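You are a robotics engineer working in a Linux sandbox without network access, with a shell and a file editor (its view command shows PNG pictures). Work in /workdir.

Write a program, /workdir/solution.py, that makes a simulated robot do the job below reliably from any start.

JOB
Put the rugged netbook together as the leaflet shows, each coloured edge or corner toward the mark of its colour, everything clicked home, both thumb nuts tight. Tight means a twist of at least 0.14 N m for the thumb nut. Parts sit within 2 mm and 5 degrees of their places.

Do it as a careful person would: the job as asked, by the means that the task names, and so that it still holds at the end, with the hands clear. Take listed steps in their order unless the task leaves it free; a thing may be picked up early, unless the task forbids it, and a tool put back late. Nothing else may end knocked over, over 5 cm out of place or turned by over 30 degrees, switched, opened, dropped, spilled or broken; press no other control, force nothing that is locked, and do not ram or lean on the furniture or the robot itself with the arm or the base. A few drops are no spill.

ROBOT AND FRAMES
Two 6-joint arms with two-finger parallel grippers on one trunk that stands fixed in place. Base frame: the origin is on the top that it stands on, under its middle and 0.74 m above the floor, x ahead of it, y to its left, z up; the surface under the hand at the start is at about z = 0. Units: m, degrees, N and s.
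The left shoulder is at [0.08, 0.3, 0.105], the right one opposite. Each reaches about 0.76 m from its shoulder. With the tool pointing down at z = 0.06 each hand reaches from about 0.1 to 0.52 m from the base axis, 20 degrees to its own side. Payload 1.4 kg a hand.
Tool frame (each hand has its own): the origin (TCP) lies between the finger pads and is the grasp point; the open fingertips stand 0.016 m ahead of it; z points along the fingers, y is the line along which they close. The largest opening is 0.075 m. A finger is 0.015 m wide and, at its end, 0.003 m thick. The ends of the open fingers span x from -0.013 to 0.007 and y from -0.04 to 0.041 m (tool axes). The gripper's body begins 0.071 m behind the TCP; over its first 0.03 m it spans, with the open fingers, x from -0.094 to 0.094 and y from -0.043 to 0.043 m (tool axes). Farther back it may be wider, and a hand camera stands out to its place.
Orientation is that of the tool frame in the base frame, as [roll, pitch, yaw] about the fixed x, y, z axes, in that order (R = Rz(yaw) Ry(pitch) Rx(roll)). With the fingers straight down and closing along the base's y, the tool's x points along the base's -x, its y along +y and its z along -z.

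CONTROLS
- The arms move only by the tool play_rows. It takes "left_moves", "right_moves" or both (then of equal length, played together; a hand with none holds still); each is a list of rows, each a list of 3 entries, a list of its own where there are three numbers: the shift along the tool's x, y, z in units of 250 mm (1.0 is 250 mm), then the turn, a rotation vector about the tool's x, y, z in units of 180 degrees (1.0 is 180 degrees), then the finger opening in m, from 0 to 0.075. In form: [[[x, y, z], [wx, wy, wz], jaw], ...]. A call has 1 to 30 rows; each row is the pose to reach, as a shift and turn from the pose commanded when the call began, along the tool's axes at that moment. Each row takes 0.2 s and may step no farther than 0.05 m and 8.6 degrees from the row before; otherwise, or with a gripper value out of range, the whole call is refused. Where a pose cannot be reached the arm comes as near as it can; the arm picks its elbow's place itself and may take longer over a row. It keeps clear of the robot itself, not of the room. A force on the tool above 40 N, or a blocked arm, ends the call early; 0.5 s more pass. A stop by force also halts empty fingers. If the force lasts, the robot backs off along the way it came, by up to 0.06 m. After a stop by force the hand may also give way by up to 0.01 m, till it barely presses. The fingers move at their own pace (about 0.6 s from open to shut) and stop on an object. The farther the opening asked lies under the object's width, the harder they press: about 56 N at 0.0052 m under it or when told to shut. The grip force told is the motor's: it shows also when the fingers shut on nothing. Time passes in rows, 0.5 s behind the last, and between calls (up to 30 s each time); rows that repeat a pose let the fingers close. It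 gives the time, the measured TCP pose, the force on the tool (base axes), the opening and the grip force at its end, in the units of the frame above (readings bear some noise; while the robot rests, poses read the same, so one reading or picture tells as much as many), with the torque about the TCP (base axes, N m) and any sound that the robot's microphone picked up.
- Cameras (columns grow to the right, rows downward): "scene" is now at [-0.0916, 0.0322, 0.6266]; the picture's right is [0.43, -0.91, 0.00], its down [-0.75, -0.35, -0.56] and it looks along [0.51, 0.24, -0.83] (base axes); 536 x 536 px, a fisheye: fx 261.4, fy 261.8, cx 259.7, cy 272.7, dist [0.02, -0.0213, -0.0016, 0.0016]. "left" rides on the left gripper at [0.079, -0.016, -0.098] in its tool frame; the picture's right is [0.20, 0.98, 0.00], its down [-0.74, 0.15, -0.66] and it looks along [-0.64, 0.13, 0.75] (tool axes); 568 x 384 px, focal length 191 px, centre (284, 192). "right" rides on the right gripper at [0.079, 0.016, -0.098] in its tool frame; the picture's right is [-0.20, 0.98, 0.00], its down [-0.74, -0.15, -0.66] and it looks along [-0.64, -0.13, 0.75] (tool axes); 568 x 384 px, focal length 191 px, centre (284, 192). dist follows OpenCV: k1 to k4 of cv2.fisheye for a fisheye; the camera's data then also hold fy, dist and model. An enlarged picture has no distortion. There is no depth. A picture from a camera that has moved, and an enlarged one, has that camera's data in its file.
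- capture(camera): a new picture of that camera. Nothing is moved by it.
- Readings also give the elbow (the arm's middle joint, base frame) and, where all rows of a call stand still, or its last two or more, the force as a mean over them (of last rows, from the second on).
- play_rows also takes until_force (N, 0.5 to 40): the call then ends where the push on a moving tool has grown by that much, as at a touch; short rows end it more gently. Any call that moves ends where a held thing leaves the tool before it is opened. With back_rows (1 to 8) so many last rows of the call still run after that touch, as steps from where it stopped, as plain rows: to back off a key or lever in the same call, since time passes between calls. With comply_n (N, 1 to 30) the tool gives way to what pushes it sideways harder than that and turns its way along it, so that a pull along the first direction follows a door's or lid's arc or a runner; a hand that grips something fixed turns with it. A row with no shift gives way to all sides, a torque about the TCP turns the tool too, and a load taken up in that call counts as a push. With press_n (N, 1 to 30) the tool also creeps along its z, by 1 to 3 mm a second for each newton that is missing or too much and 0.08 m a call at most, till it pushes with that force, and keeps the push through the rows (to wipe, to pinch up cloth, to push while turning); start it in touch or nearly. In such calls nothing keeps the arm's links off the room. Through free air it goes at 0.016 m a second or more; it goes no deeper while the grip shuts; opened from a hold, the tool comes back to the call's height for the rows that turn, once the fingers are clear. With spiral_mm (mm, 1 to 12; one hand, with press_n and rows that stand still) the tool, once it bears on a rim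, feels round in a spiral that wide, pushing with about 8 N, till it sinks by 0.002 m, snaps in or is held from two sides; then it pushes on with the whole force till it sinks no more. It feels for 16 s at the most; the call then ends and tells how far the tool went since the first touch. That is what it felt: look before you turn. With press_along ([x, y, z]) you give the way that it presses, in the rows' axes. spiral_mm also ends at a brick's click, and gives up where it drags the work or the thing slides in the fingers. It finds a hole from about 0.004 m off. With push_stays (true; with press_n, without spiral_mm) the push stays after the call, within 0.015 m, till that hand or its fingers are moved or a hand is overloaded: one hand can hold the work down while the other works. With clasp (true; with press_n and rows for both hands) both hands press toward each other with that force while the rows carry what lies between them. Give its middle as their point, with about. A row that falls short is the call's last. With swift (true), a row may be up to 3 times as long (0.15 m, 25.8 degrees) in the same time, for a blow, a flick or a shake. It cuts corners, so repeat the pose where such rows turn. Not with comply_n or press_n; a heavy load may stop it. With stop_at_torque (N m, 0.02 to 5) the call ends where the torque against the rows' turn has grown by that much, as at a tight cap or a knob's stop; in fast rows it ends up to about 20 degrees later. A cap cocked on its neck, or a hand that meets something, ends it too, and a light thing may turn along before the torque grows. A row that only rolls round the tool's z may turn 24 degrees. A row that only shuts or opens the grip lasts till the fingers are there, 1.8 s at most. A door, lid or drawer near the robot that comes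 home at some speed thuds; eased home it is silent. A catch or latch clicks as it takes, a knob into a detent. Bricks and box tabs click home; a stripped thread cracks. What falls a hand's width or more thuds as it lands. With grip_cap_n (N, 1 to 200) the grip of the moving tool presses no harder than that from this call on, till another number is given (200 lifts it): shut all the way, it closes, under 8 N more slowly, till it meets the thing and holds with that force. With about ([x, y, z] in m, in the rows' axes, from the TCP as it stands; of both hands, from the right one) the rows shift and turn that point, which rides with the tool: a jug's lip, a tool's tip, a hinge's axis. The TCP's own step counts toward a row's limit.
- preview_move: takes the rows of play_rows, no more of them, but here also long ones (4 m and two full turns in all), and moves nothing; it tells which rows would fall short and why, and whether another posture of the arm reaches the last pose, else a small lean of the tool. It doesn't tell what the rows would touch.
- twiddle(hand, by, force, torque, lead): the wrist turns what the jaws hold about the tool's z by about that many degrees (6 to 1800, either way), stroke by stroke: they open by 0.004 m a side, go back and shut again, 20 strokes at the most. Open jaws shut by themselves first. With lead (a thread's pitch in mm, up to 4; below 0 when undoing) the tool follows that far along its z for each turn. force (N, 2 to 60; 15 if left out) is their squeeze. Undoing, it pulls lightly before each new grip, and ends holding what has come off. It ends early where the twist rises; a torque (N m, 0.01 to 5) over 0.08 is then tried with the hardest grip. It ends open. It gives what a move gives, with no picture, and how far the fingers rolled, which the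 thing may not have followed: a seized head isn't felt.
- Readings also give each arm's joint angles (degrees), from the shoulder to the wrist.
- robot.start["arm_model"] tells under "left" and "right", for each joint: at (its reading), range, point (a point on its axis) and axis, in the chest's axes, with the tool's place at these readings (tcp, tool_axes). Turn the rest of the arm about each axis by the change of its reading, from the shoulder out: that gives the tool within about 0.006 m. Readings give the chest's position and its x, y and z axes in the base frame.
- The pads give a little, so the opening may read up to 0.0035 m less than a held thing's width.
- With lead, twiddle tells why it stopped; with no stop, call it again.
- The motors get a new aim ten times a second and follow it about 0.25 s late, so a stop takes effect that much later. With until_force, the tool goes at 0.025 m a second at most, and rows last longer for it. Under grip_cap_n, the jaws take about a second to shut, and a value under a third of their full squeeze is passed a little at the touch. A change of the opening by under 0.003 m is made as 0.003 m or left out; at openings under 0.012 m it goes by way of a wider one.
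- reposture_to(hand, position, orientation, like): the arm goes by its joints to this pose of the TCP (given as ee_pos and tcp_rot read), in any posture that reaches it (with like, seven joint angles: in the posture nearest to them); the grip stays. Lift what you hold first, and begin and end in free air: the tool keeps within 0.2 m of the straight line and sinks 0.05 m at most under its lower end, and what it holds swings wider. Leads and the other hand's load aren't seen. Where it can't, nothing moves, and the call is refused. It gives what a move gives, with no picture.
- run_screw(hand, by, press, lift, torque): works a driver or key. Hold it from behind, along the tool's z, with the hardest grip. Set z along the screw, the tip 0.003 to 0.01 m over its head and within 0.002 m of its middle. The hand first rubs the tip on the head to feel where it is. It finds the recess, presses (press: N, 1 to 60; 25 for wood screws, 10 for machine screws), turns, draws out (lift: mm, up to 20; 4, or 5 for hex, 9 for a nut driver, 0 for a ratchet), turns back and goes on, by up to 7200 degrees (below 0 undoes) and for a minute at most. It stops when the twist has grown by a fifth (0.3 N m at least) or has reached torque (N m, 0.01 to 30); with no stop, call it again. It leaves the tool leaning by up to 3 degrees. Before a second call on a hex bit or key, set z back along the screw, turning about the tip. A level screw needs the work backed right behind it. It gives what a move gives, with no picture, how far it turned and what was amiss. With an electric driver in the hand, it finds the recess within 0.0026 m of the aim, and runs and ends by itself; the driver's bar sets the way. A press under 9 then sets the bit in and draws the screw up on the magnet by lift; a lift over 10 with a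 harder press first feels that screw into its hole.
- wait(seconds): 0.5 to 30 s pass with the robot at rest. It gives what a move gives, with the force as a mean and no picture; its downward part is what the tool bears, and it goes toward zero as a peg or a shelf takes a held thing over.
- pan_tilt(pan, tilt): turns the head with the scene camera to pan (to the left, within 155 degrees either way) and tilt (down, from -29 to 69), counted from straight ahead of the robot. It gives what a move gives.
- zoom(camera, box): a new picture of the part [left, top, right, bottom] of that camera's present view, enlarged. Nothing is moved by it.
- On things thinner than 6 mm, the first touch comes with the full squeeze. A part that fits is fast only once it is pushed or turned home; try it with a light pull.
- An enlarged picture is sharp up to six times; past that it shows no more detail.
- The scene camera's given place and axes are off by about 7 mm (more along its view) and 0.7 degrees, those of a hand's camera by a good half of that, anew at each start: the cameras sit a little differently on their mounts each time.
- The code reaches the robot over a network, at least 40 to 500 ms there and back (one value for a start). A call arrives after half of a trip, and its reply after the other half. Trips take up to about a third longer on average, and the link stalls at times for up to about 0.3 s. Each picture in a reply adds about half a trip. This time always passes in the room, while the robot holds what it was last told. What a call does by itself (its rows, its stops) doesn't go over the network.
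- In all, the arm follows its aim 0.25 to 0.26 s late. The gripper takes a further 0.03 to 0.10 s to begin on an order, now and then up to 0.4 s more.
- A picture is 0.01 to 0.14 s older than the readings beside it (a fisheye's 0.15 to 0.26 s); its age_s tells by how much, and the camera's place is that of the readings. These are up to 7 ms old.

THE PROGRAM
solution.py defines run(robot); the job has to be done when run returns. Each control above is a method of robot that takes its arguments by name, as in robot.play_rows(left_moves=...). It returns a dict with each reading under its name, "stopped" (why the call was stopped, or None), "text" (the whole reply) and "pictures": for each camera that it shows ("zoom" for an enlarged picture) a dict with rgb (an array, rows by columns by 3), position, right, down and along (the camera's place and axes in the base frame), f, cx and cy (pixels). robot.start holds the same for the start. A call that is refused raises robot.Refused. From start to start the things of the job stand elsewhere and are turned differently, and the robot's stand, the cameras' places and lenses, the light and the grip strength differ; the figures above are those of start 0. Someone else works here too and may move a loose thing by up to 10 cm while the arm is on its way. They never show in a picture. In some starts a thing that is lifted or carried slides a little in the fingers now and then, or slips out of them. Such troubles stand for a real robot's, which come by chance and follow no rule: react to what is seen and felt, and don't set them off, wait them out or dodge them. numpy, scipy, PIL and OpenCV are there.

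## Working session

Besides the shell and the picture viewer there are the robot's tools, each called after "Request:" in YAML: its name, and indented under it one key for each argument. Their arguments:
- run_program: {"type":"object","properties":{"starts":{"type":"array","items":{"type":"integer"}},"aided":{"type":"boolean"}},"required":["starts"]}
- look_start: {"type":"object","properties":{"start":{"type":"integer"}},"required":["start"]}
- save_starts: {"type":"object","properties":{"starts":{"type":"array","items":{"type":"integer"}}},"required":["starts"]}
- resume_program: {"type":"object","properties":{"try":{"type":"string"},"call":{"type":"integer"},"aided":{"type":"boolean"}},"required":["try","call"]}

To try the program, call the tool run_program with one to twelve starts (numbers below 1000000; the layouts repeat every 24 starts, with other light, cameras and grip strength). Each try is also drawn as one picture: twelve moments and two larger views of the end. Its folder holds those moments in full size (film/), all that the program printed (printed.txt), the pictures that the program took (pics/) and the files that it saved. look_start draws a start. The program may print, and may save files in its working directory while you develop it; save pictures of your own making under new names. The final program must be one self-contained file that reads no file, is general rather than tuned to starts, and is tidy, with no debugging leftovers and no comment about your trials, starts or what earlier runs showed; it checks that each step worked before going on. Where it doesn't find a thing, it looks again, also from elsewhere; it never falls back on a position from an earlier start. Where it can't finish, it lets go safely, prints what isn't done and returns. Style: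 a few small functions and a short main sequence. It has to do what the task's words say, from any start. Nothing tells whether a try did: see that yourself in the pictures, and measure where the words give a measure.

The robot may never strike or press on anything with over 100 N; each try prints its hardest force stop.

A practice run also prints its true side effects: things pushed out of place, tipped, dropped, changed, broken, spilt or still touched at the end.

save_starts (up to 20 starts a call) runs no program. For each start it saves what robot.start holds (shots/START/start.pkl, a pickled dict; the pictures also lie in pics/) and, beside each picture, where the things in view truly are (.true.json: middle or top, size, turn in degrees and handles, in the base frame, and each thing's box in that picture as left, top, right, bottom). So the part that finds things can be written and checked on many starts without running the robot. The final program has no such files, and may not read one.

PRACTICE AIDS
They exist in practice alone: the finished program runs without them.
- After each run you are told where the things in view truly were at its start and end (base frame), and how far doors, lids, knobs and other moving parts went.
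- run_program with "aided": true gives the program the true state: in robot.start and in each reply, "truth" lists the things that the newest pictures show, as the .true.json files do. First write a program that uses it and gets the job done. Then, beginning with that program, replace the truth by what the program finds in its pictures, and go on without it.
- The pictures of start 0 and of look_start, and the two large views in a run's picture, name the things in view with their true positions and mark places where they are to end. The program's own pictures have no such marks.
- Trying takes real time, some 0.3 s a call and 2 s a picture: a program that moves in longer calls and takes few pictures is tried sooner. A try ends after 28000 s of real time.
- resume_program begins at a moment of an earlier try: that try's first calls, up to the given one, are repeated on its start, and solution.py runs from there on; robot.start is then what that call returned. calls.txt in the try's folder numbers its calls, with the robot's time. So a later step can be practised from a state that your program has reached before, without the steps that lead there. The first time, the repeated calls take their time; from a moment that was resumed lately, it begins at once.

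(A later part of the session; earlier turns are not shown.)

View /workdir/tmp/m0.png

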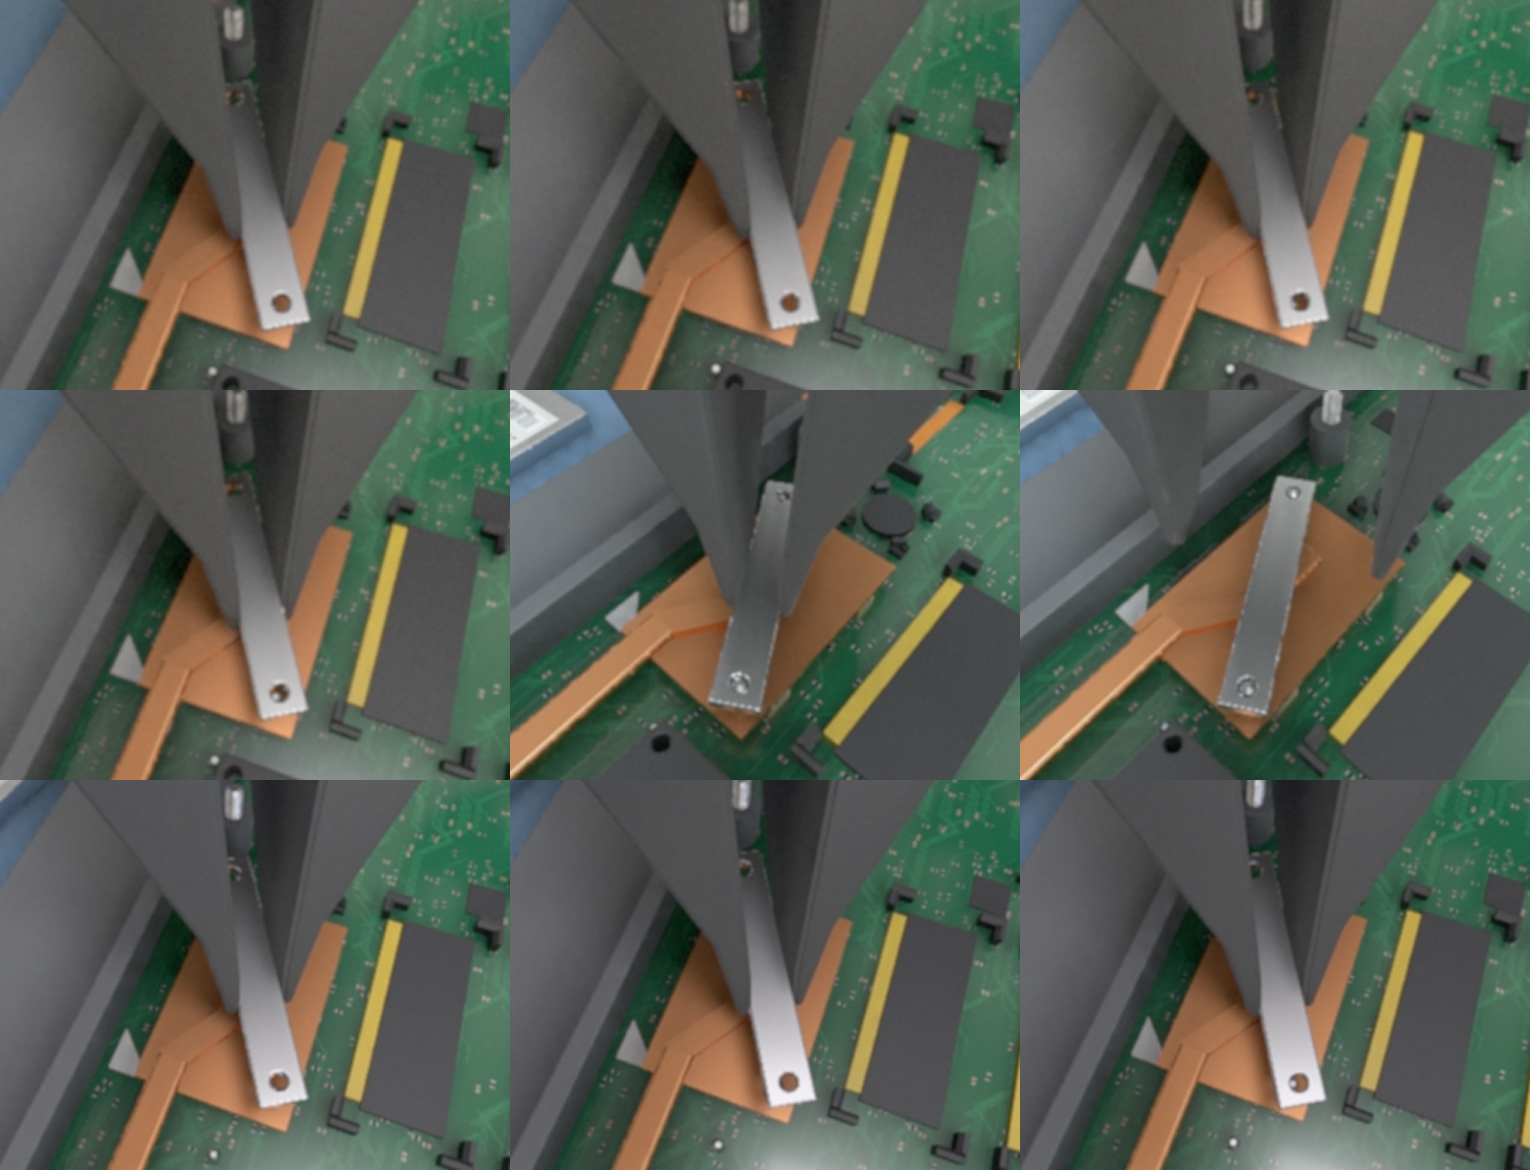

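```bash
cd /workdir && for r in runs/02[0-3]_start*; do awk '/ ===== /{k=$3} / touch /{t=$3" d"$5} / wiggled /{printf "%s %s->%s; ",k,t,$3}' $r/log.txt; done; echo; for r in runs/02[0-3]_start*; do awk '/ ===== /{k=$3} / touch /{t=$3" d"$5} / (wiggled|sunk) /{t=t">"$3} / eased /{printf "%s %s->%s; ",k,t,$3}' $r/log.txt; done; echo; grep " search clip" runs/023_start8/log.txt | tail -4; grep -h " fingers " runs/02[0-3]_start*/log.txt | awk '{printf "%s ",$3}'
```

```text
inlet 7.66 d4.70->7.55; coin 4.23 d1.75->4.19; coin 4.58 d1.75->2.84; coin 4.62 d1.75->4.72; wireless 6.53 d2.70->2.58; memory 2.82 d2.70->2.81; nut 2.75 d4.00->-0.52; clip 2.84 d3.40->2.33; heat 7.96 d9.40->5.88; battery 8.31 d10.30->8.31; clip 3.66 d1.90->3.66; clip 3.18 d0.90->3.07; clip 2.97 d0.90->2.96; clip 2.86 d0.40->2.95; 
speaker 1.92 d8.00->0.42; inlet 7.66 d4.70>7.55->8.45; foot 1.82 d3.60->-0.60; coin 4.23 d1.75>4.19->5.31; coin 4.58 d1.75>2.84->3.36; coin 4.62 d1.75>4.72->5.62; wireless 6.53 d2.70>2.58->3.00; wireless 2.26 d2.70->2.98; wireless 1.35 d2.70->1.64; memory 1.79 d2.70->2.59; memory 2.82 d2.70>2.81->3.30; processor 2.40 d2.70->2.70; clip 2.84 d3.40>2.33->5.54; clip 1.96 d3.40->2.02; inlet 2.32 d-1.30->3.34; cover 6.40 d10.00>2.00->2.51; fan 1.78 d7.00->0.98; processor 2.40 d1.70->3.39; heat 5.83 d9.40>1.71->0.81; inlet 1.72 d4.70->2.33; heat 7.96 d9.40>5.88>7.00->3.05; battery 8.31 d10.30>8.31>8.30->9.52; cover 5.94 d10.00>1.93->2.14; battery 6.28 d12.80>4.19->4.69; inlet 1.65 d4.70->0.55; battery 8.74 d12.80>3.24->3.94; battery 10.50 d12.80>3.92->-2.54; foot 1.92 d3.10->2.79; processor 2.13 d2.20->2.94; clip 3.66 d1.90>3.66->4.47; clip 3.18 d0.90>3.07->3.89; clip 2.97 d0.90>2.96->3.77; clip 2.86 d0.40>2.95->3.56; clip 2.46 d-0.10->3.37; 
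908/1300 search clip 0.03 0.53
912/1305 search clip 0.12 0.79
917/1310 search clip 0.03 0.53
920/1314 search clip 0.12 0.79
0.97 0.97 0.94 0.98 0.97 0.98 0.95 0.97 0.97 0.97 0.94 0.98 0.97 0.98 0.95 0.97 the 0.97 0.97 0.94 0.98 0.97 0.98 the 0.95 0.97 the 0.94 0.98 0.97 0.98 0.78 0.99 0.95 0.97 
```

```bash
cd /workdir && wc -l dev/*.py
```

```text
    27 dev/an008.py
    23 dev/an009a.py
    37 dev/an009b.py
    19 dev/an009c.py
    22 dev/an010.py
    10 dev/an010b.py
    32 dev/an012.py
    18 dev/an012b.py
    15 dev/an015.py
     7 dev/an016.py
    28 dev/an021.py
    20 dev/an021b.py
    12 dev/an021c.py
    20 dev/an022.py
    15 dev/an_bias.py
    13 dev/an_k.py
   314 dev/arm.py
    47 dev/bot0.py
    60 dev/calib.py
    37 dev/devlog.py
    34 dev/exp1.py
    53 dev/exp2.py
    56 dev/exp3.py
    19 dev/exp4.py
    79 dev/exp5.py
    22 dev/exp6.py
    22 dev/exp7.py
    26 dev/exp8.py
    18 dev/exp9.py
    22 dev/fing0.py
    29 dev/fing1.py
    23 dev/fing2.py
    24 dev/fing3.py
    27 dev/fit_chassis.py
    26 dev/fit_chassis2.py
    31 dev/fit_chassis3.py
    21 dev/fit_chassis4.py
    21 dev/fit_cover.py
    30 dev/fit_parts.py
    34 dev/fit_parts2.py
    28 dev/fit_parts3.py
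    39 dev/gather1.py
    33 dev/kin.py
   179 dev/main.py
    18 dev/mont.py
    30 dev/off.py
   105 dev/plan.py
    13 dev/raw.py
    44 dev/sfm.py
   104 dev/shapes.py
    75 dev/shapes_old.py
    20 dev/stitch.py
   271 dev/survey.py
    18 dev/t_bat.py
    13 dev/t_chain.py
    14 dev/t_choose.py
    20 dev/t_clip.py
    16 dev/t_col.py
    16 dev/t_fan.py
    14 dev/t_fing.py
    14 dev/t_inlet.py
    13 dev/t_mat.py
    22 dev/t_meas.py
    18 dev/t_mos.py
    14 dev/t_net.py
    11 dev/t_ov.py
    18 dev/t_plan.py
     9 dev/t_reg.py
    24 dev/t_rum.py
    15 dev/t_sink.py
    29 dev/t_survey.py
    13 dev/t_sw.py
    14 dev/t_top.py
    16 dev/t_trav.py
    63 dev/tools.py
    17 dev/truth.py
   371 dev/vis.py
   406 dev/work.py
   235 dev/work_old.py
  3785 total
```

```bash
cd /workdir && cat dev/vis.py
```

```text
from collections import namedtuple
from contextlib import suppress
from functools import lru_cache
from itertools import accumulate, product

import cv2
import numpy as np
from scipy.spatial.transform import Rotation

MM = 0.001
UP = np.array([0.0, 0.0, 1.0])


# ---------------------------------------------------------------- poses (4 x 4 matrices)

def turn(vector):
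    return cv2.Rodrigues(np.asarray(vector, float))[0]


def turn_of(matrix):
    return Rotation.from_matrix(matrix[:3, :3]).as_rotvec()


def pose(place=(0, 0, 0), rotation=np.eye(3)):
    result = np.eye(4)
    result[:3, :3], result[:3, 3] = rotation, place
    return result


def flat(x=0.0, y=0.0, z=0.0, yaw=0.0):
    return pose((x, y, z), turn(UP * np.radians(yaw)))


def inv(p):
    return pose(-p[:3, :3].T @ p[:3, 3], p[:3, :3].T)


def apply(p, points):
    return np.asarray(points) @ p[:3, :3].T + p[:3, 3]


def nudge(p, step):
    """The pose moved by a shift and a turn along its own axes."""
    return p @ pose(step[:3], turn(step[3:]))


def between(a, b):
    """The step that nudges pose a to pose b."""
    d = inv(a) @ b
    return np.r_[d[:3, 3], turn_of(d)]


def yaw_of(p):
    return np.degrees(np.arctan2(p[1, 0], p[0, 0]))


def unit(v):
    return v / (np.linalg.norm(v, axis=-1, keepdims=True) + 1e-12)


def spread(mm, degrees):
    """Standard deviations of a pose along and about its own axes."""
    return np.r_[np.broadcast_to(mm, 3) * MM, np.radians(np.broadcast_to(degrees, 3))]


# ---------------------------------------------------------------- shapes made of convex blocks (given in mm)

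def block(lower, upper, low, high, colour, traced=True):
    """A convex block between two level polygons. The edges of traced blocks are looked for in pictures."""
    rings = [np.c_[np.array(ring, float), np.full(len(ring), z)] * MM for ring, z in ((lower, low), (upper, high))]
    return *rings, np.array(colour, float), traced


def prism(corners, low, high, colour, traced=True):
    return block(corners, corners, low, high, colour, traced)


def oblong(x0, x1, y0, y1):
    return np.array([[x0, y0], [x1, y0], [x1, y1], [x0, y1]])


def slab(x0, x1, y0, y1, low, high, colour, traced=True):
    return prism(oblong(x0, x1, y0, y1), low, high, colour, traced)


def box(x, y, width, depth, low, high, colour, traced=True):
    return slab(x - width / 2, x + width / 2, y - depth / 2, y + depth / 2, low, high, colour, traced)


def disc(x, y, width, low, high, colour, traced=True, depth=None):
    angles = np.arange(20) * np.pi / 10
    radii = np.array([width, depth or width]) / 2 * 1.008
    return prism(np.c_[np.cos(angles), np.sin(angles)] * radii + [x, y], low, high, colour, traced)


class Shape:
    """Convex blocks, kept as bounding planes and as points along their edges."""

    def __init__(self, blocks, spacing=1.5 * MM):
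        self.blocks = blocks
        planes, colours, edges, self.first = [], [], [], []
        for lower, upper, colour, traced in blocks:
            low, high = lower[0, 2], upper[0, 2]
            along_lower, along_upper = np.roll(lower, -1, 0) - lower, np.roll(upper, -1, 0) - upper
            out = unit(np.cross(along_lower, upper - lower))
            self.first.append(len(planes))
            planes += [[0, 0, 1, high], [0, 0, -1, -low], *np.c_[out, (out * lower).sum(1)]]
            colours += [colour] + [0.6 * colour] * (len(lower) + 1)
            for i in range(len(lower) if traced else 0):
                lines = [(upper[i], along_upper[i], UP, out[i], 0)]
                if high - low > 0.6 * MM:
                    lines += [(lower[i], along_lower[i], -UP, out[i], 0),
                              (lower[i], upper[i] - lower[i], out[i - 1], out[i], len(lower) > 8)]
                for origin, run, one, other, smooth in lines:
                    count = max(1, int(np.linalg.norm(run) / spacing))
                    points = origin + np.arange(1, count + 1)[:, None] / (count + 1) * run
                    edges.append(np.c_[points, np.tile([*unit(run), *one, *other, smooth], (count, 1))])
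        self.planes, self.colours = np.array(planes, np.float32), np.array(colours)
        self.owner = np.searchsorted(self.first, np.arange(len(planes)), 'right') - 1
        self.edges = np.concatenate([np.zeros((0, 13)), *edges])
        self.corners = np.concatenate([ring for b in blocks for ring in b[:2]])

    def cast(self, eye, rays):
        """How far each ray runs to the shape, and the colour that it meets."""
        facing = rays.astype(np.float32) @ self.planes[:, :3].T
        facing[facing == 0] = 1e-9
        reach = (self.planes[:, 3] - self.planes[:, :3] @ eye.astype(np.float32)) / facing
        entries = np.where(facing < 0, reach, -np.inf)
        enter = np.maximum.reduceat(entries, self.first, axis=1)
        leave = np.minimum.reduceat(np.where(facing > 0, reach, np.inf), self.first, axis=1)
        enter[(enter > leave) | (enter < 0)] = np.inf
        nearest = enter.argmin(1)
        face = np.where(self.owner == nearest[:, None], entries, -np.inf).argmax(1)
        return enter.min(1), self.colours[face]

    def gaps(self, points):
        """About how far each point lies from the shape; below zero inside it."""
        beyond = points.astype(np.float32) @ self.planes[:, :3].T - self.planes[:, 3]
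        return np.maximum.reduceat(beyond, self.first, axis=1).min(1)


# ---------------------------------------------------------------- fitting a shape to pictures

class View:
    """One picture without distortion. Points are given in the camera's frame."""

    def __init__(self, picture):
        self.f, self.centre = picture['f'], np.array([picture['cx'], picture['cy']]) - 0.5
        self.rgb = cv2.GaussianBlur(picture['rgb'].astype(np.float32), (0, 0), 0.6)
        self.size = np.array(self.rgb.shape[1::-1])
        axes = np.array([picture['right'], picture['down'], picture['along']]).T
        self.told = pose(picture['position'], Rotation.from_matrix(axes).as_matrix())

    def pixels(self, points):
        return self.f * points[..., :2] / np.maximum(points[..., 2:], 1e-3) + self.centre

    def rays(self, pixels):
        return np.c_[(pixels - self.centre) / self.f, np.ones(len(pixels))]

    def holds(self, pixels, margin=2):
        return ((pixels > margin) & (pixels < self.size - 1 - margin)).all(-1)

    def colours(self, pixels):
        grid = pixels.reshape(len(pixels), -1, 2).astype(np.float32)
        found = cv2.remap(self.rgb, grid, None, cv2.INTER_LINEAR, borderMode=cv2.BORDER_REPLICATE)
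        return found.reshape(*pixels.shape[:-1], 3)


def trace(scene, rays, backdrop):
    """Depth and colour along camera rays; scene lists (shape, pose in the camera's frame)."""
    depth, colour = np.full(len(rays), np.inf), np.tile(np.array(backdrop, float), (len(rays), 1))
    for shape, place in scene:
        reach, met = shape.cast(inv(place)[:3, 3], rays @ place[:3, :3])
        nearer = reach < depth
        depth[nearer], colour[nearer] = reach[nearer], met[nearer]
    return depth, colour


def expected_edges(view, shape, place, others, most=700):
    """The edge points that the view should show: their indices, normals and changes of colour."""
    edges = shape.edges
    sight = inv(place)[:3, 3] - edges[:, :3]
    one, other = (sight * edges[:, 6:9]).sum(1) > 0, (sight * edges[:, 9:12]).sum(1) > 0
    points = apply(place, edges[:, :3])
    pixels = view.pixels(points)
    index = np.flatnonzero(np.where(edges[:, 12] > 0, one != other, one | other) & view.holds(pixels, 4))
    index = np.random.default_rng(0).permutation(index)[:3 * most]
    points, pixels = points[index], pixels[index]
    ahead = view.pixels(points + 1e-4 * edges[index, 3:6] @ place[:3, :3].T)
    normals = unit(ahead - pixels)[:, ::-1] * [1, -1]
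    rays = view.rays(np.r_[pixels, pixels + 1.2 * normals, pixels - 1.2 * normals])
    depth, colour = trace([(shape, place), *others], rays, (np.nan,) * 3)
    depth, colour = depth.reshape(3, -1), colour.reshape(3, -1, 3)
    change = colour[1] - colour[2]
    known = ~np.isnan(change[:, 0])
    shown = (depth[0] > points[:, 2] - 0.4 * MM) & (depth[1:].min(0) > points[:, 2] - 6 * MM)
    keep = np.flatnonzero(shown & (~known | (np.linalg.norm(change, axis=1) > 14)))[:most]
    return index[keep], normals[keep], change[keep]


def edge_strength(view, pixels, normals, change, reach):
    """How well the picture shows each expected edge, at half-pixel steps along its normal."""
    steps = np.arange(-2 * reach - 2, 2 * reach + 3) / 2
    line = pixels[:, None] + steps[:, None] * normals[:, None]
    side = (normals[:, ::-1] * [1.2, -1.2])[:, None]
    profile = view.colours(line - side) + view.colours(line) + view.colours(line + side)
    slope = (profile[:, 4:] - profile[:, :-4]) / 3
    size = np.linalg.norm(slope, axis=2)
    agree = np.maximum((slope * unit(np.nan_to_num(change))[:, None]).sum(2), 0)
    return steps[2:-2], np.where(np.isnan(change[:, :1]), size, agree ** 2 / (size + 1e-6))


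def edge_candidates(view, pixels, normals, change, reach, count=3):
    """Offsets along the normals of the clearest edges, and a weight for each."""
    steps, strength = edge_strength(view, pixels, normals, change, reach)
    before, here, after = strength[:, :-2], strength[:, 1:-1], strength[:, 2:]
    peaks = np.where((here >= before) & (here > after) & (here > 4), here, 0)
    offsets = steps[1:-1] + 0.25 * (before - after) / np.minimum(before - 2 * here + after, -1e-6)
    best = np.argsort(-peaks, 1)[:, :count]
    peaks, offsets = np.take_along_axis(peaks, best, 1), np.take_along_axis(offsets, best, 1)
    weights = peaks / (peaks + 15) * peaks / (peaks[:, :1] + 1e-6)
    return np.where(peaks > 0, offsets, 0), weights


def edge_slopes(view, place, points, normals):
    """How each edge point moves along its normal, in pixels, when the pose is nudged."""
    seen = apply(place, points)
    slope = np.c_[normals, -(normals * seen[:, :2]).sum(1) / seen[:, 2]] * view.f / seen[:, 2:]
    slope = slope @ place[:3, :3]
    return np.c_[slope, np.cross(points, slope)]


def fit(view, shape, guess, doubt, others, reaches, start=None):
    """Fits the shape's pose in the camera's frame to its edges in the view.

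    doubt gives the standard deviations of the guess, reaches how far to look in each round (mm).
    Returns the pose, the share of the expected edges that were found and the pose's covariance.
    """
    place, prior = guess if start is None else start, np.diag(doubt ** -2.0)
    share, information = 0.0, prior
    for reach in reaches:
        index, normals, change = expected_edges(view, shape, place, others)
        if len(index) < 12:
            return place, 0.0, np.diag(doubt ** 2)
        points = shape.edges[index, :3]
        seen, slopes = apply(place, points), edge_slopes(view, place, points, normals)
        span = max(2, int(round(reach * MM * view.f / np.median(seen[:, 2]))))
        offsets, weights = edge_candidates(view, view.pixels(seen), normals, change, span)
        step, back = np.zeros(6), between(place, guess)
        for scale in np.maximum(np.geomspace(0.6, 0.15, 8) * span, 0.8):
            misses = offsets - (slopes @ step)[:, None]
            belief = weights / (1 + (misses / scale) ** 2) ** 2
            pick = belief.argmax(1)[:, None]
            weight = np.take_along_axis(belief, pick, 1)[:, 0] / (4 * scale ** 2)
            information = prior + (slopes.T * weight) @ slopes
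            target = np.take_along_axis(offsets, pick, 1)[:, 0]
            step = np.linalg.solve(information, prior @ back + slopes.T @ (weight * target))
        place = nudge(place, step)
        share = np.mean(((np.abs(misses) < 1.3) & (weights > 0.1)).any(1))
    return place, share, np.linalg.inv(information)


def best_fit(view, shape, guess, doubt, others, reaches, tries, enough=0.85):
    """Fits from the guess and then, till enough edges are found, from other poses within the doubt."""
    steps, fits = np.random.default_rng(0).uniform(-1.5, 1.5, (tries, 6)) * doubt, []
    for step in [np.zeros(6), *steps]:
        found = fit(view, shape, guess, doubt, others, reaches, nudge(guess, step))
        fits.append((found[1] - 0.02 * np.linalg.norm(between(guess, found[0]) / doubt), found))
        if found[1] > enough:
            break
    return max(fits, key=lambda pair: pair[0])[1]


# ---------------------------------------------------------------- searching for a shape on the bench

BLUE, PINK, UNKNOWN = (68, 95, 122), (160, 115, 121), (np.nan,) * 3


def tones(rgb):
    """Two measures of hue and one of brightness, all zero for the blue bench mat."""
    red, green, blue = np.moveaxis(np.log((np.asarray(rgb, np.float32) + 8) / (np.array(BLUE, np.float32) + 8)), -1, 0)
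    return np.stack([red - green, blue - green, 0.1 * (red + 2 * green + blue)], -1)


def near_hue(found, colour, width):
    return np.linalg.norm((found - tones(colour))[..., :2], axis=-1) < width


def balanced(rgb, valid):
    """The tones without the camera's colour cast, going by the blue mat or else by the pink one."""
    found = tones(rgb)
    blue, pink = valid & near_hue(found, BLUE, 0.16), valid & near_hue(found, PINK, 0.13)
    if blue.sum() > 0.3 * pink.sum():
        return found - np.median(found[blue], 0)
    return found - np.median(found[pink], 0) + tones(PINK) if pink.any() else found


def plane_grid(place, half, step, height):
    """A grid of points at the given height over a pose; rows run along its y, columns along its x."""
    count = np.ceil(np.broadcast_to(half, 2) / step).astype(int)
    x, y = np.meshgrid(np.arange(-count[0], count[0] + 1) * step, np.arange(-count[1], count[1] + 1) * step)
    return apply(place, np.stack([x, y, np.full(x.shape, height)], -1))


def rectify(view, grid, others):
    """At the grid's points: how the view differs from what lies beneath them, the tones of that, and which are seen."""
    pixels, sparse, size = view.pixels(grid), grid[1::3, 1::3], grid.shape[1::-1]
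    depth, colour = trace(others, sparse.reshape(-1, 3), BLUE)
    clear = ((depth > 1 - 0.008 / sparse[..., 2].ravel()) & ~np.isnan(colour[:, 0])).reshape(sparse.shape[:2]).astype(np.uint8)
    valid = view.holds(pixels) & (grid[..., 2] > 0.01) & (cv2.resize(clear, size) > 0)
    beneath = cv2.resize(np.nan_to_num(tones(colour)).reshape(sparse.shape), size) * valid[..., None]
    found = balanced(view.colours(pixels), valid)
    found *= 1 - np.exp(-(np.linalg.norm((found - tones(PINK))[..., :2], axis=-1, keepdims=True) / 0.14) ** 4)
    return found * valid[..., None] - beneath, beneath, valid


def likeness(found, beneath, valid, shape, place, grid, margin):
    """For each shift over the rectified picture: how much it looks like the shape does from the camera."""
    def slide(picture, pattern):
        return cv2.matchTemplate(picture.astype(np.float32), pattern, cv2.TM_CCORR)

    depth, colour = trace([(shape, place)], grid.reshape(-1, 3), BLUE)
    body = np.isfinite(depth).reshape(grid.shape[:2]).astype(np.float32)
    mask = cv2.dilate(body, cv2.getStructuringElement(cv2.MORPH_ELLIPSE, (2 * margin + 1,) * 2))
    wanted, body = (cv2.GaussianBlur(image, (0, 0), 0.7) for image in (tones(colour).reshape(grid.shape), body))
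    power = (wanted ** 2).sum(2)
    seen, agreement = slide(valid, power), slide(found, wanted)
    scale = slide((found ** 2).sum(2), mask) + seen + 0.4 * (power.sum() - seen)
    if beneath.any():
        agreement -= slide((found * beneath).sum(2), body)
        scale += slide((beneath ** 2).sum(2), body ** 2) - 2 * slide(beneath, wanted * body[..., None])
    return 2 * agreement / (scale + 0.02 * power.sum())


def edge_maps(rgb):
    """For each of twelve directions: how clearly the picture shows an edge that runs that way."""
    maps = []
    for angle in np.radians(range(0, 180, 15)):
        y, x = np.mgrid[-6:7, -6:7]
        along, across = x * np.cos(angle) + y * np.sin(angle), y * np.cos(angle) - x * np.sin(angle)
        kernel = across * np.exp(-along ** 2 / 18 - across ** 2 / 1.5)
        maps.append(np.linalg.norm(cv2.filter2D(rgb, -1, kernel / np.abs(kernel).sum()), axis=2))
    maps = np.maximum(maps - 0.6 * np.roll(maps, 6, 0), 0)
    return np.array([cv2.dilate(strength / (strength + 4), np.ones((3, 3))) for strength in maps.astype(np.float32)])


def outlined(maps, shape, place, yaw, step, shifts):
    """For each shift over the rectified picture: how clearly the upper edges of the turned shape show."""
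    edges = shape.edges[shape.edges[:, 8] > 0.9]
    edges, eye, top = edges[::len(edges) // 120 + 1], inv(place)[:3, 3], shape.corners[:, 2].max()
    points = apply(flat(yaw=yaw), edges[:, :3])
    cells = (eye + (points - eye) * (top - eye[2]) / (points[:, 2:] - eye[2])) / step + maps.shape[1] // 2 - shifts
    ways = np.round((np.degrees(np.arctan2(edges[:, 4], edges[:, 3])) + yaw) / 15).astype(int) % 12
    size = 2 * shifts + 1
    return sum(maps[way, y:y + size, x:x + size] for way, (x, y, _) in zip(ways, cells.round().astype(int))) / len(ways)


def search(view, shape, guess, radius, yaws, others, by_edges=False):
    """The likeliest of the shape's poses that lie level with the guess and within radius of it: (likeness, pose)."""
    extent = np.linalg.norm(shape.corners[:, :2], axis=1).max()
    step, top = max(extent / 36, 0.5 * MM, radius / 100, guess[2, 3] / view.f), shape.corners[:, 2].max()
    margin, shifts = int(round(3 * MM / step)) + 1, int(radius / step)
    grid = plane_grid(guess, extent + top + margin * step, step, top)
    wide = plane_grid(guess, (len(grid) // 2 + shifts - 0.1) * step, step, top)
    rectified = rectify(view, wide, others)
    scores = np.array([likeness(*rectified, shape, guess @ flat(yaw=yaw), grid, margin) for yaw in yaws])
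    if by_edges:
        maps = edge_maps(view.colours(view.pixels(wide))) * rectified[2]
        scores = np.clip(scores, 0, 0.7) * [outlined(maps, shape, guess, yaw, step, shifts) for yaw in yaws]
    k, row, column = np.unravel_index(scores.argmax(), scores.shape)
    return scores.max(), guess @ flat((column - shifts) * step, (row - shifts) * step, 0, yaws[k])
```

```bash
cd /workdir && cat dev/shapes.py
```

```text
from vis import *


# ---------------------------------------------------------------- the netbook and its parts
# The netbook's frame lies on the middle of the mainboard, with y toward the battery bay. Each part's frame lies
# under its middle (the heat sink's under its plate), turned as the part sits in the netbook.

BOARD, GREEN, DARK, BLACK, GREY = (38, 72, 50), (40, 90, 55), (40, 40, 42), (15, 15, 15), (76, 77, 81)
WHITE, CREAM, STEEL, COPPER, TAN = (190, 190, 188), (160, 157, 145), (130, 130, 130), (150, 85, 40), (160, 135, 85)
YELLOW, ORANGE, RED, NAVY, PURPLE = (175, 145, 35), (195, 95, 25), (160, 30, 35), (35, 62, 115), (62, 40, 95)
RIM, FLOOR = 14.8, -20.6
BOARD_HEIGHT = 23.5 * MM
STUDS = [(36, 68.5), (36, -68.5)]
PEGS = [(-137, -66.5), (-137, 117.4), (137, -66.5), (137, 117.4)]


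def holes(places, width, top, colour=BLACK):
    return [disc(x, y, width, top, top + 0.05, colour) for x, y in places]


def brackets(x, y, width, depth, leg):
    """The four corner brackets round a seat."""
    corners = [(x + i * (width / 2 + 3), y + j * (depth / 2 + 3), i, j) for i, j in product((1, -1), repeat=2)]
    return [slab(*sorted([u, u - i * a]), *sorted([v, v - j * b]), 0, 4.7, DARK, False)
            for u, v, i, j in corners for a, b in ((leg + 2.5, 2.5), (2.5, leg + 2.5))]


def pins(x, y, dx, dy, top):
    return [box(x + k * dx, y + k * dy, 2.6, 2.6, 0, top, STEEL, False) for k in (1, -1)]


NETBOOK = Shape([
    slab(-127, 127, -80, 80, FLOOR, 0, BOARD, False), slab(-103.5, 103.5, 83.25, 132.65, FLOOR, -3, GREY),
    slab(-149.4, -122.2, -82.4, 132.65, FLOOR, RIM, GREY), slab(122.2, 149.4, -82.4, 132.65, FLOOR, RIM, GREY),
    slab(-122.2, 122.2, -82.4, -77.65, FLOOR, RIM, GREY), slab(-122.2, 122.2, 77.6, 83.25, FLOOR, RIM, GREY),
    slab(-122.2, -103.5, 83.25, 132.65, FLOOR, RIM, GREY), slab(103.5, 122.2, 83.25, 132.65, FLOOR, RIM, GREY),
    slab(126, 146.15, -4.6, 55.65, RIM, RIM + 0.15, WHITE), slab(46.85, 79.05, 78.55, 83.75, RIM, RIM + 0.3, ORANGE),
    box(-16.05, 45.5, 32.9, 32.9, 0, 2, TAN), prism([[-45.15, 63.3], [-33.75, 74.65], [-45.15, 74.65]], 0, 0.2, WHITE),
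    box(80, 50.55, 34.15, 5, 0, 0.55, ORANGE), box(105.55, 65.5, 6, 10, 0, 0.55, RED), disc(33, 38.5, 16, 0, 2.45, DARK),
    box(-4.05, 11.7, 56, 4, 0, 2, YELLOW), box(-4.05, -1.45, 60, 22.2, 0, 1.95, DARK),
    box(-4.05, -32.35, 56, 4, 0, 2, YELLOW), box(-4.05, -45.5, 60, 22.2, 0, 1.95, DARK),
    box(-80.1, -13.95, 20, 4, 0, 2, YELLOW), box(-80.1, -26.5, 23.9, 21.1, 0, 1.95, DARK),
    *[box(x, y, side, side, 0, 0.9, DARK)
      for x, y, side in [(-95, 65.5, 9.9), (60, 61.5, 8.9), (-50.1, -22.5, 7.9), (42, -14.5, 11.9)]],
    *[disc(x, y, 12, 0, 15, GREY) for x, y in STUDS], *[disc(x, y, 5, 15, 25, (160,) * 3) for x, y in STUDS],
    *[disc(x, y, 6.85, RIM, 18.4, (55,) * 3) for x, y in PEGS],
    *brackets(-16.05, 45.5, 35, 35, 4.1), *brackets(-4.05, -1.5, 67.6, 30, 5), *brackets(-4.05, -45.5, 67.6, 30, 5),
    *brackets(-80.1, -26.5, 30, 26.8, 4), *brackets(80, 9.5, 54, 78.5, 9.8), *brackets(92, 65.5, 14, 16, 2.5),
    *[box(33 + i * 8.7, 38.5 + j * 8.7, 5, 5, 0, 6.2, DARK, False) for i, j in product((1, -1), repeat=2)],
    *pins(-77.9, 19.5, 21, 21, 7), *pins(-16.05, 45.5, 24, 14, 14.4), *pins(-78, -55.5, 24, 0, 8),
    *pins(78, -55.5, 24, 0, 8)], 2 * MM)

HULL = Shape([slab(-151, 151, -84, 134, FLOOR, RIM + 1, UNKNOWN, False)])

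SHAPES = {
    'fan': Shape([box(0, 0, 50, 50, 0, 10.7, DARK), disc(0, 0, 18.2, 10.7, 11, STEEL),
                  *holes([(21, 21), (-21, -21)], 4.2, 10.7)], MM),
    'processor': Shape([box(0, 0, 35, 35, 0, 1.8, GREEN), box(0, 0, 24, 24, 1.8, 3, STEEL),
                        prism([[-17.1, 7.3], [-7.3, 17.1], [-17.1, 17.1]], 1.8, 1.95, WHITE)], MM),
    'heat sink': Shape([box(0, 0, 60.4, 40.2, 0, 3, COPPER), *holes([(24, 14), (-24, -14)], 3.8, 3),
                        slab(-5, 15, -3.8, 3.8, 3, 6, COPPER, False), slab(-102.7, -24, 8.3, 15.85, 3, 6, COPPER),
                        slab(-102.7, -95.2, -3.5, 8.3, 3, 6, COPPER), slab(-102.8, -89.9, -50, -3.5, -2.3, 8, COPPER)]),
    'clip': Shape([box(0, 0, 65.8, 10.8, 0, 2.5, BLUE, False), box(0, 0, 65.8, 10.8, 2.5, 2.6, STEEL),
                   *holes([(27.8, 0), (-27.8, 0)], 3.9, 2.6, BLUE)], MM),
    'coin cell': Shape([disc(0, 0, 20, 0, 3.1, BLUE, False), disc(0, 0, 20, 3.1, 3.2, STEEL)], MM),
    'wireless card': Shape([box(0, 0, 30, 26.9, 0, 1.3, PURPLE), slab(-13.1, 13.1, 9.1, 13.4, 1.3, 1.45, YELLOW),
                            box(0, -2, 24, 18, 1.3, 3.2, STEEL), box(0, -2, 20.1, 13.1, 3.2, 3.3, WHITE)], MM),
    'memory': Shape([box(0, 0, 67.8, 29.9, 0, 1.4, NAVY), slab(-31.3, 31.3, 11.05, 14.85, 1.4, 1.55, YELLOW),
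                     *[box(x, -1.7, 11.1, 14.1, 1.4, 2.8, DARK) for x in (-22.2, -8.05, 8.05, 22.2)],
                     box(-15.1, -1.7, 24.3, 10.3, 2.8, 2.9, WHITE)], MM),
    'speaker': Shape([box(0, 0, 56, 15.8, 0, 12, DARK), disc(0, 0, 29, 12, 12.2, STEEL, depth=11.2),
                      *holes([(24, 0), (-24, 0)], 4.1, 12)], MM),
    'inlet': Shape([box(0, 0, 13.6, 15.75, 0, 12, CREAM), slab(2.65, 6.75, -7.2, 7.2, 12, 12.1, RED)], 0.7 * MM),
    'disk': Shape([box(0, 0, 54, 78.3, 0, 8.4, BLUE, False), box(0, 0, 54, 78.3, 8.4, 8.5, STEEL),
                   slab(-22.1, 22.1, -28.4, 11.8, 8.5, 8.6, WHITE), slab(-20, 20, 36.15, 39, 8.5, 8.8, ORANGE)]),
    'cover': Shape([box(0, 0, 250, 164.2, 0, 2, GREY), box(0, 0, 129, 13, 2, 12, GREY, False),
                    slab(-78.4, -22, -58.2, -31.9, 2, 2.1, WHITE), *holes(STUDS, 6.5, 2, BLUE),
                    *[box(-80.2, 29 + 5 * k, 40, 2.2, 2, 2.1, DARK, abs(k) == 3) for k in range(-3, 4)]], 2 * MM),
    'nut': Shape([disc(0, 0, 19.9, 0, 9, BLUE, False), disc(0, 0, 19.9, 9, 9.1, STEEL),
                  *holes([(0, 0)], 5.65, 9.1, (40, 55, 70))], MM),
    'battery': Shape([box(0, 0, 206, 47.4, 0, 20, DARK), slab(-81, -20.7, -12.8, -4.9, 20, 20.1, WHITE),
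                      slab(47.5, 80.9, -24, -21.2, 1, 20.3, ORANGE)], 2 * MM),
    'foot': Shape([disc(0, 0, 18, 0, 11.5, ORANGE), disc(0, 0, 15, 11.5, 13, ORANGE, False)], MM),
}

# What else stands about: the leaflet from the middle of its lower edge, the pink mat from its middle, and the robot's
# own mast and arm bases.
LEAFLET = Shape([block(oblong(-5, 200, -213, 213), oblong(128, 150, -213, 213), 0, 270, UNKNOWN, False)])
PINK_MAT = Shape([box(0, 0, 212, 238, 0, 2, PINK, False)])
STANDS = Shape([disc(-8, 0, 112, 0, 12, UNKNOWN, False),
                block(oblong(-60, 34, -42, 42), oblong(-160, -50, -42, 42), 0, 400, UNKNOWN, False),
                *[disc(60, y, 100, 0, 170, UNKNOWN, False) for y in (300, -300)],
                *[box(60, y, 84, 220, 0, 2, UNKNOWN, False) for y in (300, -300)]])


@lru_cache(200)
def fingers(width):
    """Both fingers in the hand's frame at this opening (m)."""
    levels = [(0, 6, -0.15, 2.93), (26.3, 29.3, 0.75, 7.54), (66, 64.2, 3.34, 24.3)]
    blocks = []
    for side in (1, -1):
        rings = [oblong(-6, back, *sorted(side * (width / MM / 2 + np.array(faces)))) for _, back, *faces in levels]
        blocks += [block(rings[k], rings[k + 1], levels[k][0], levels[k + 1][0], (60, 60, 60)) for k in (0, 1)]
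    return Shape(blocks, MM)
```

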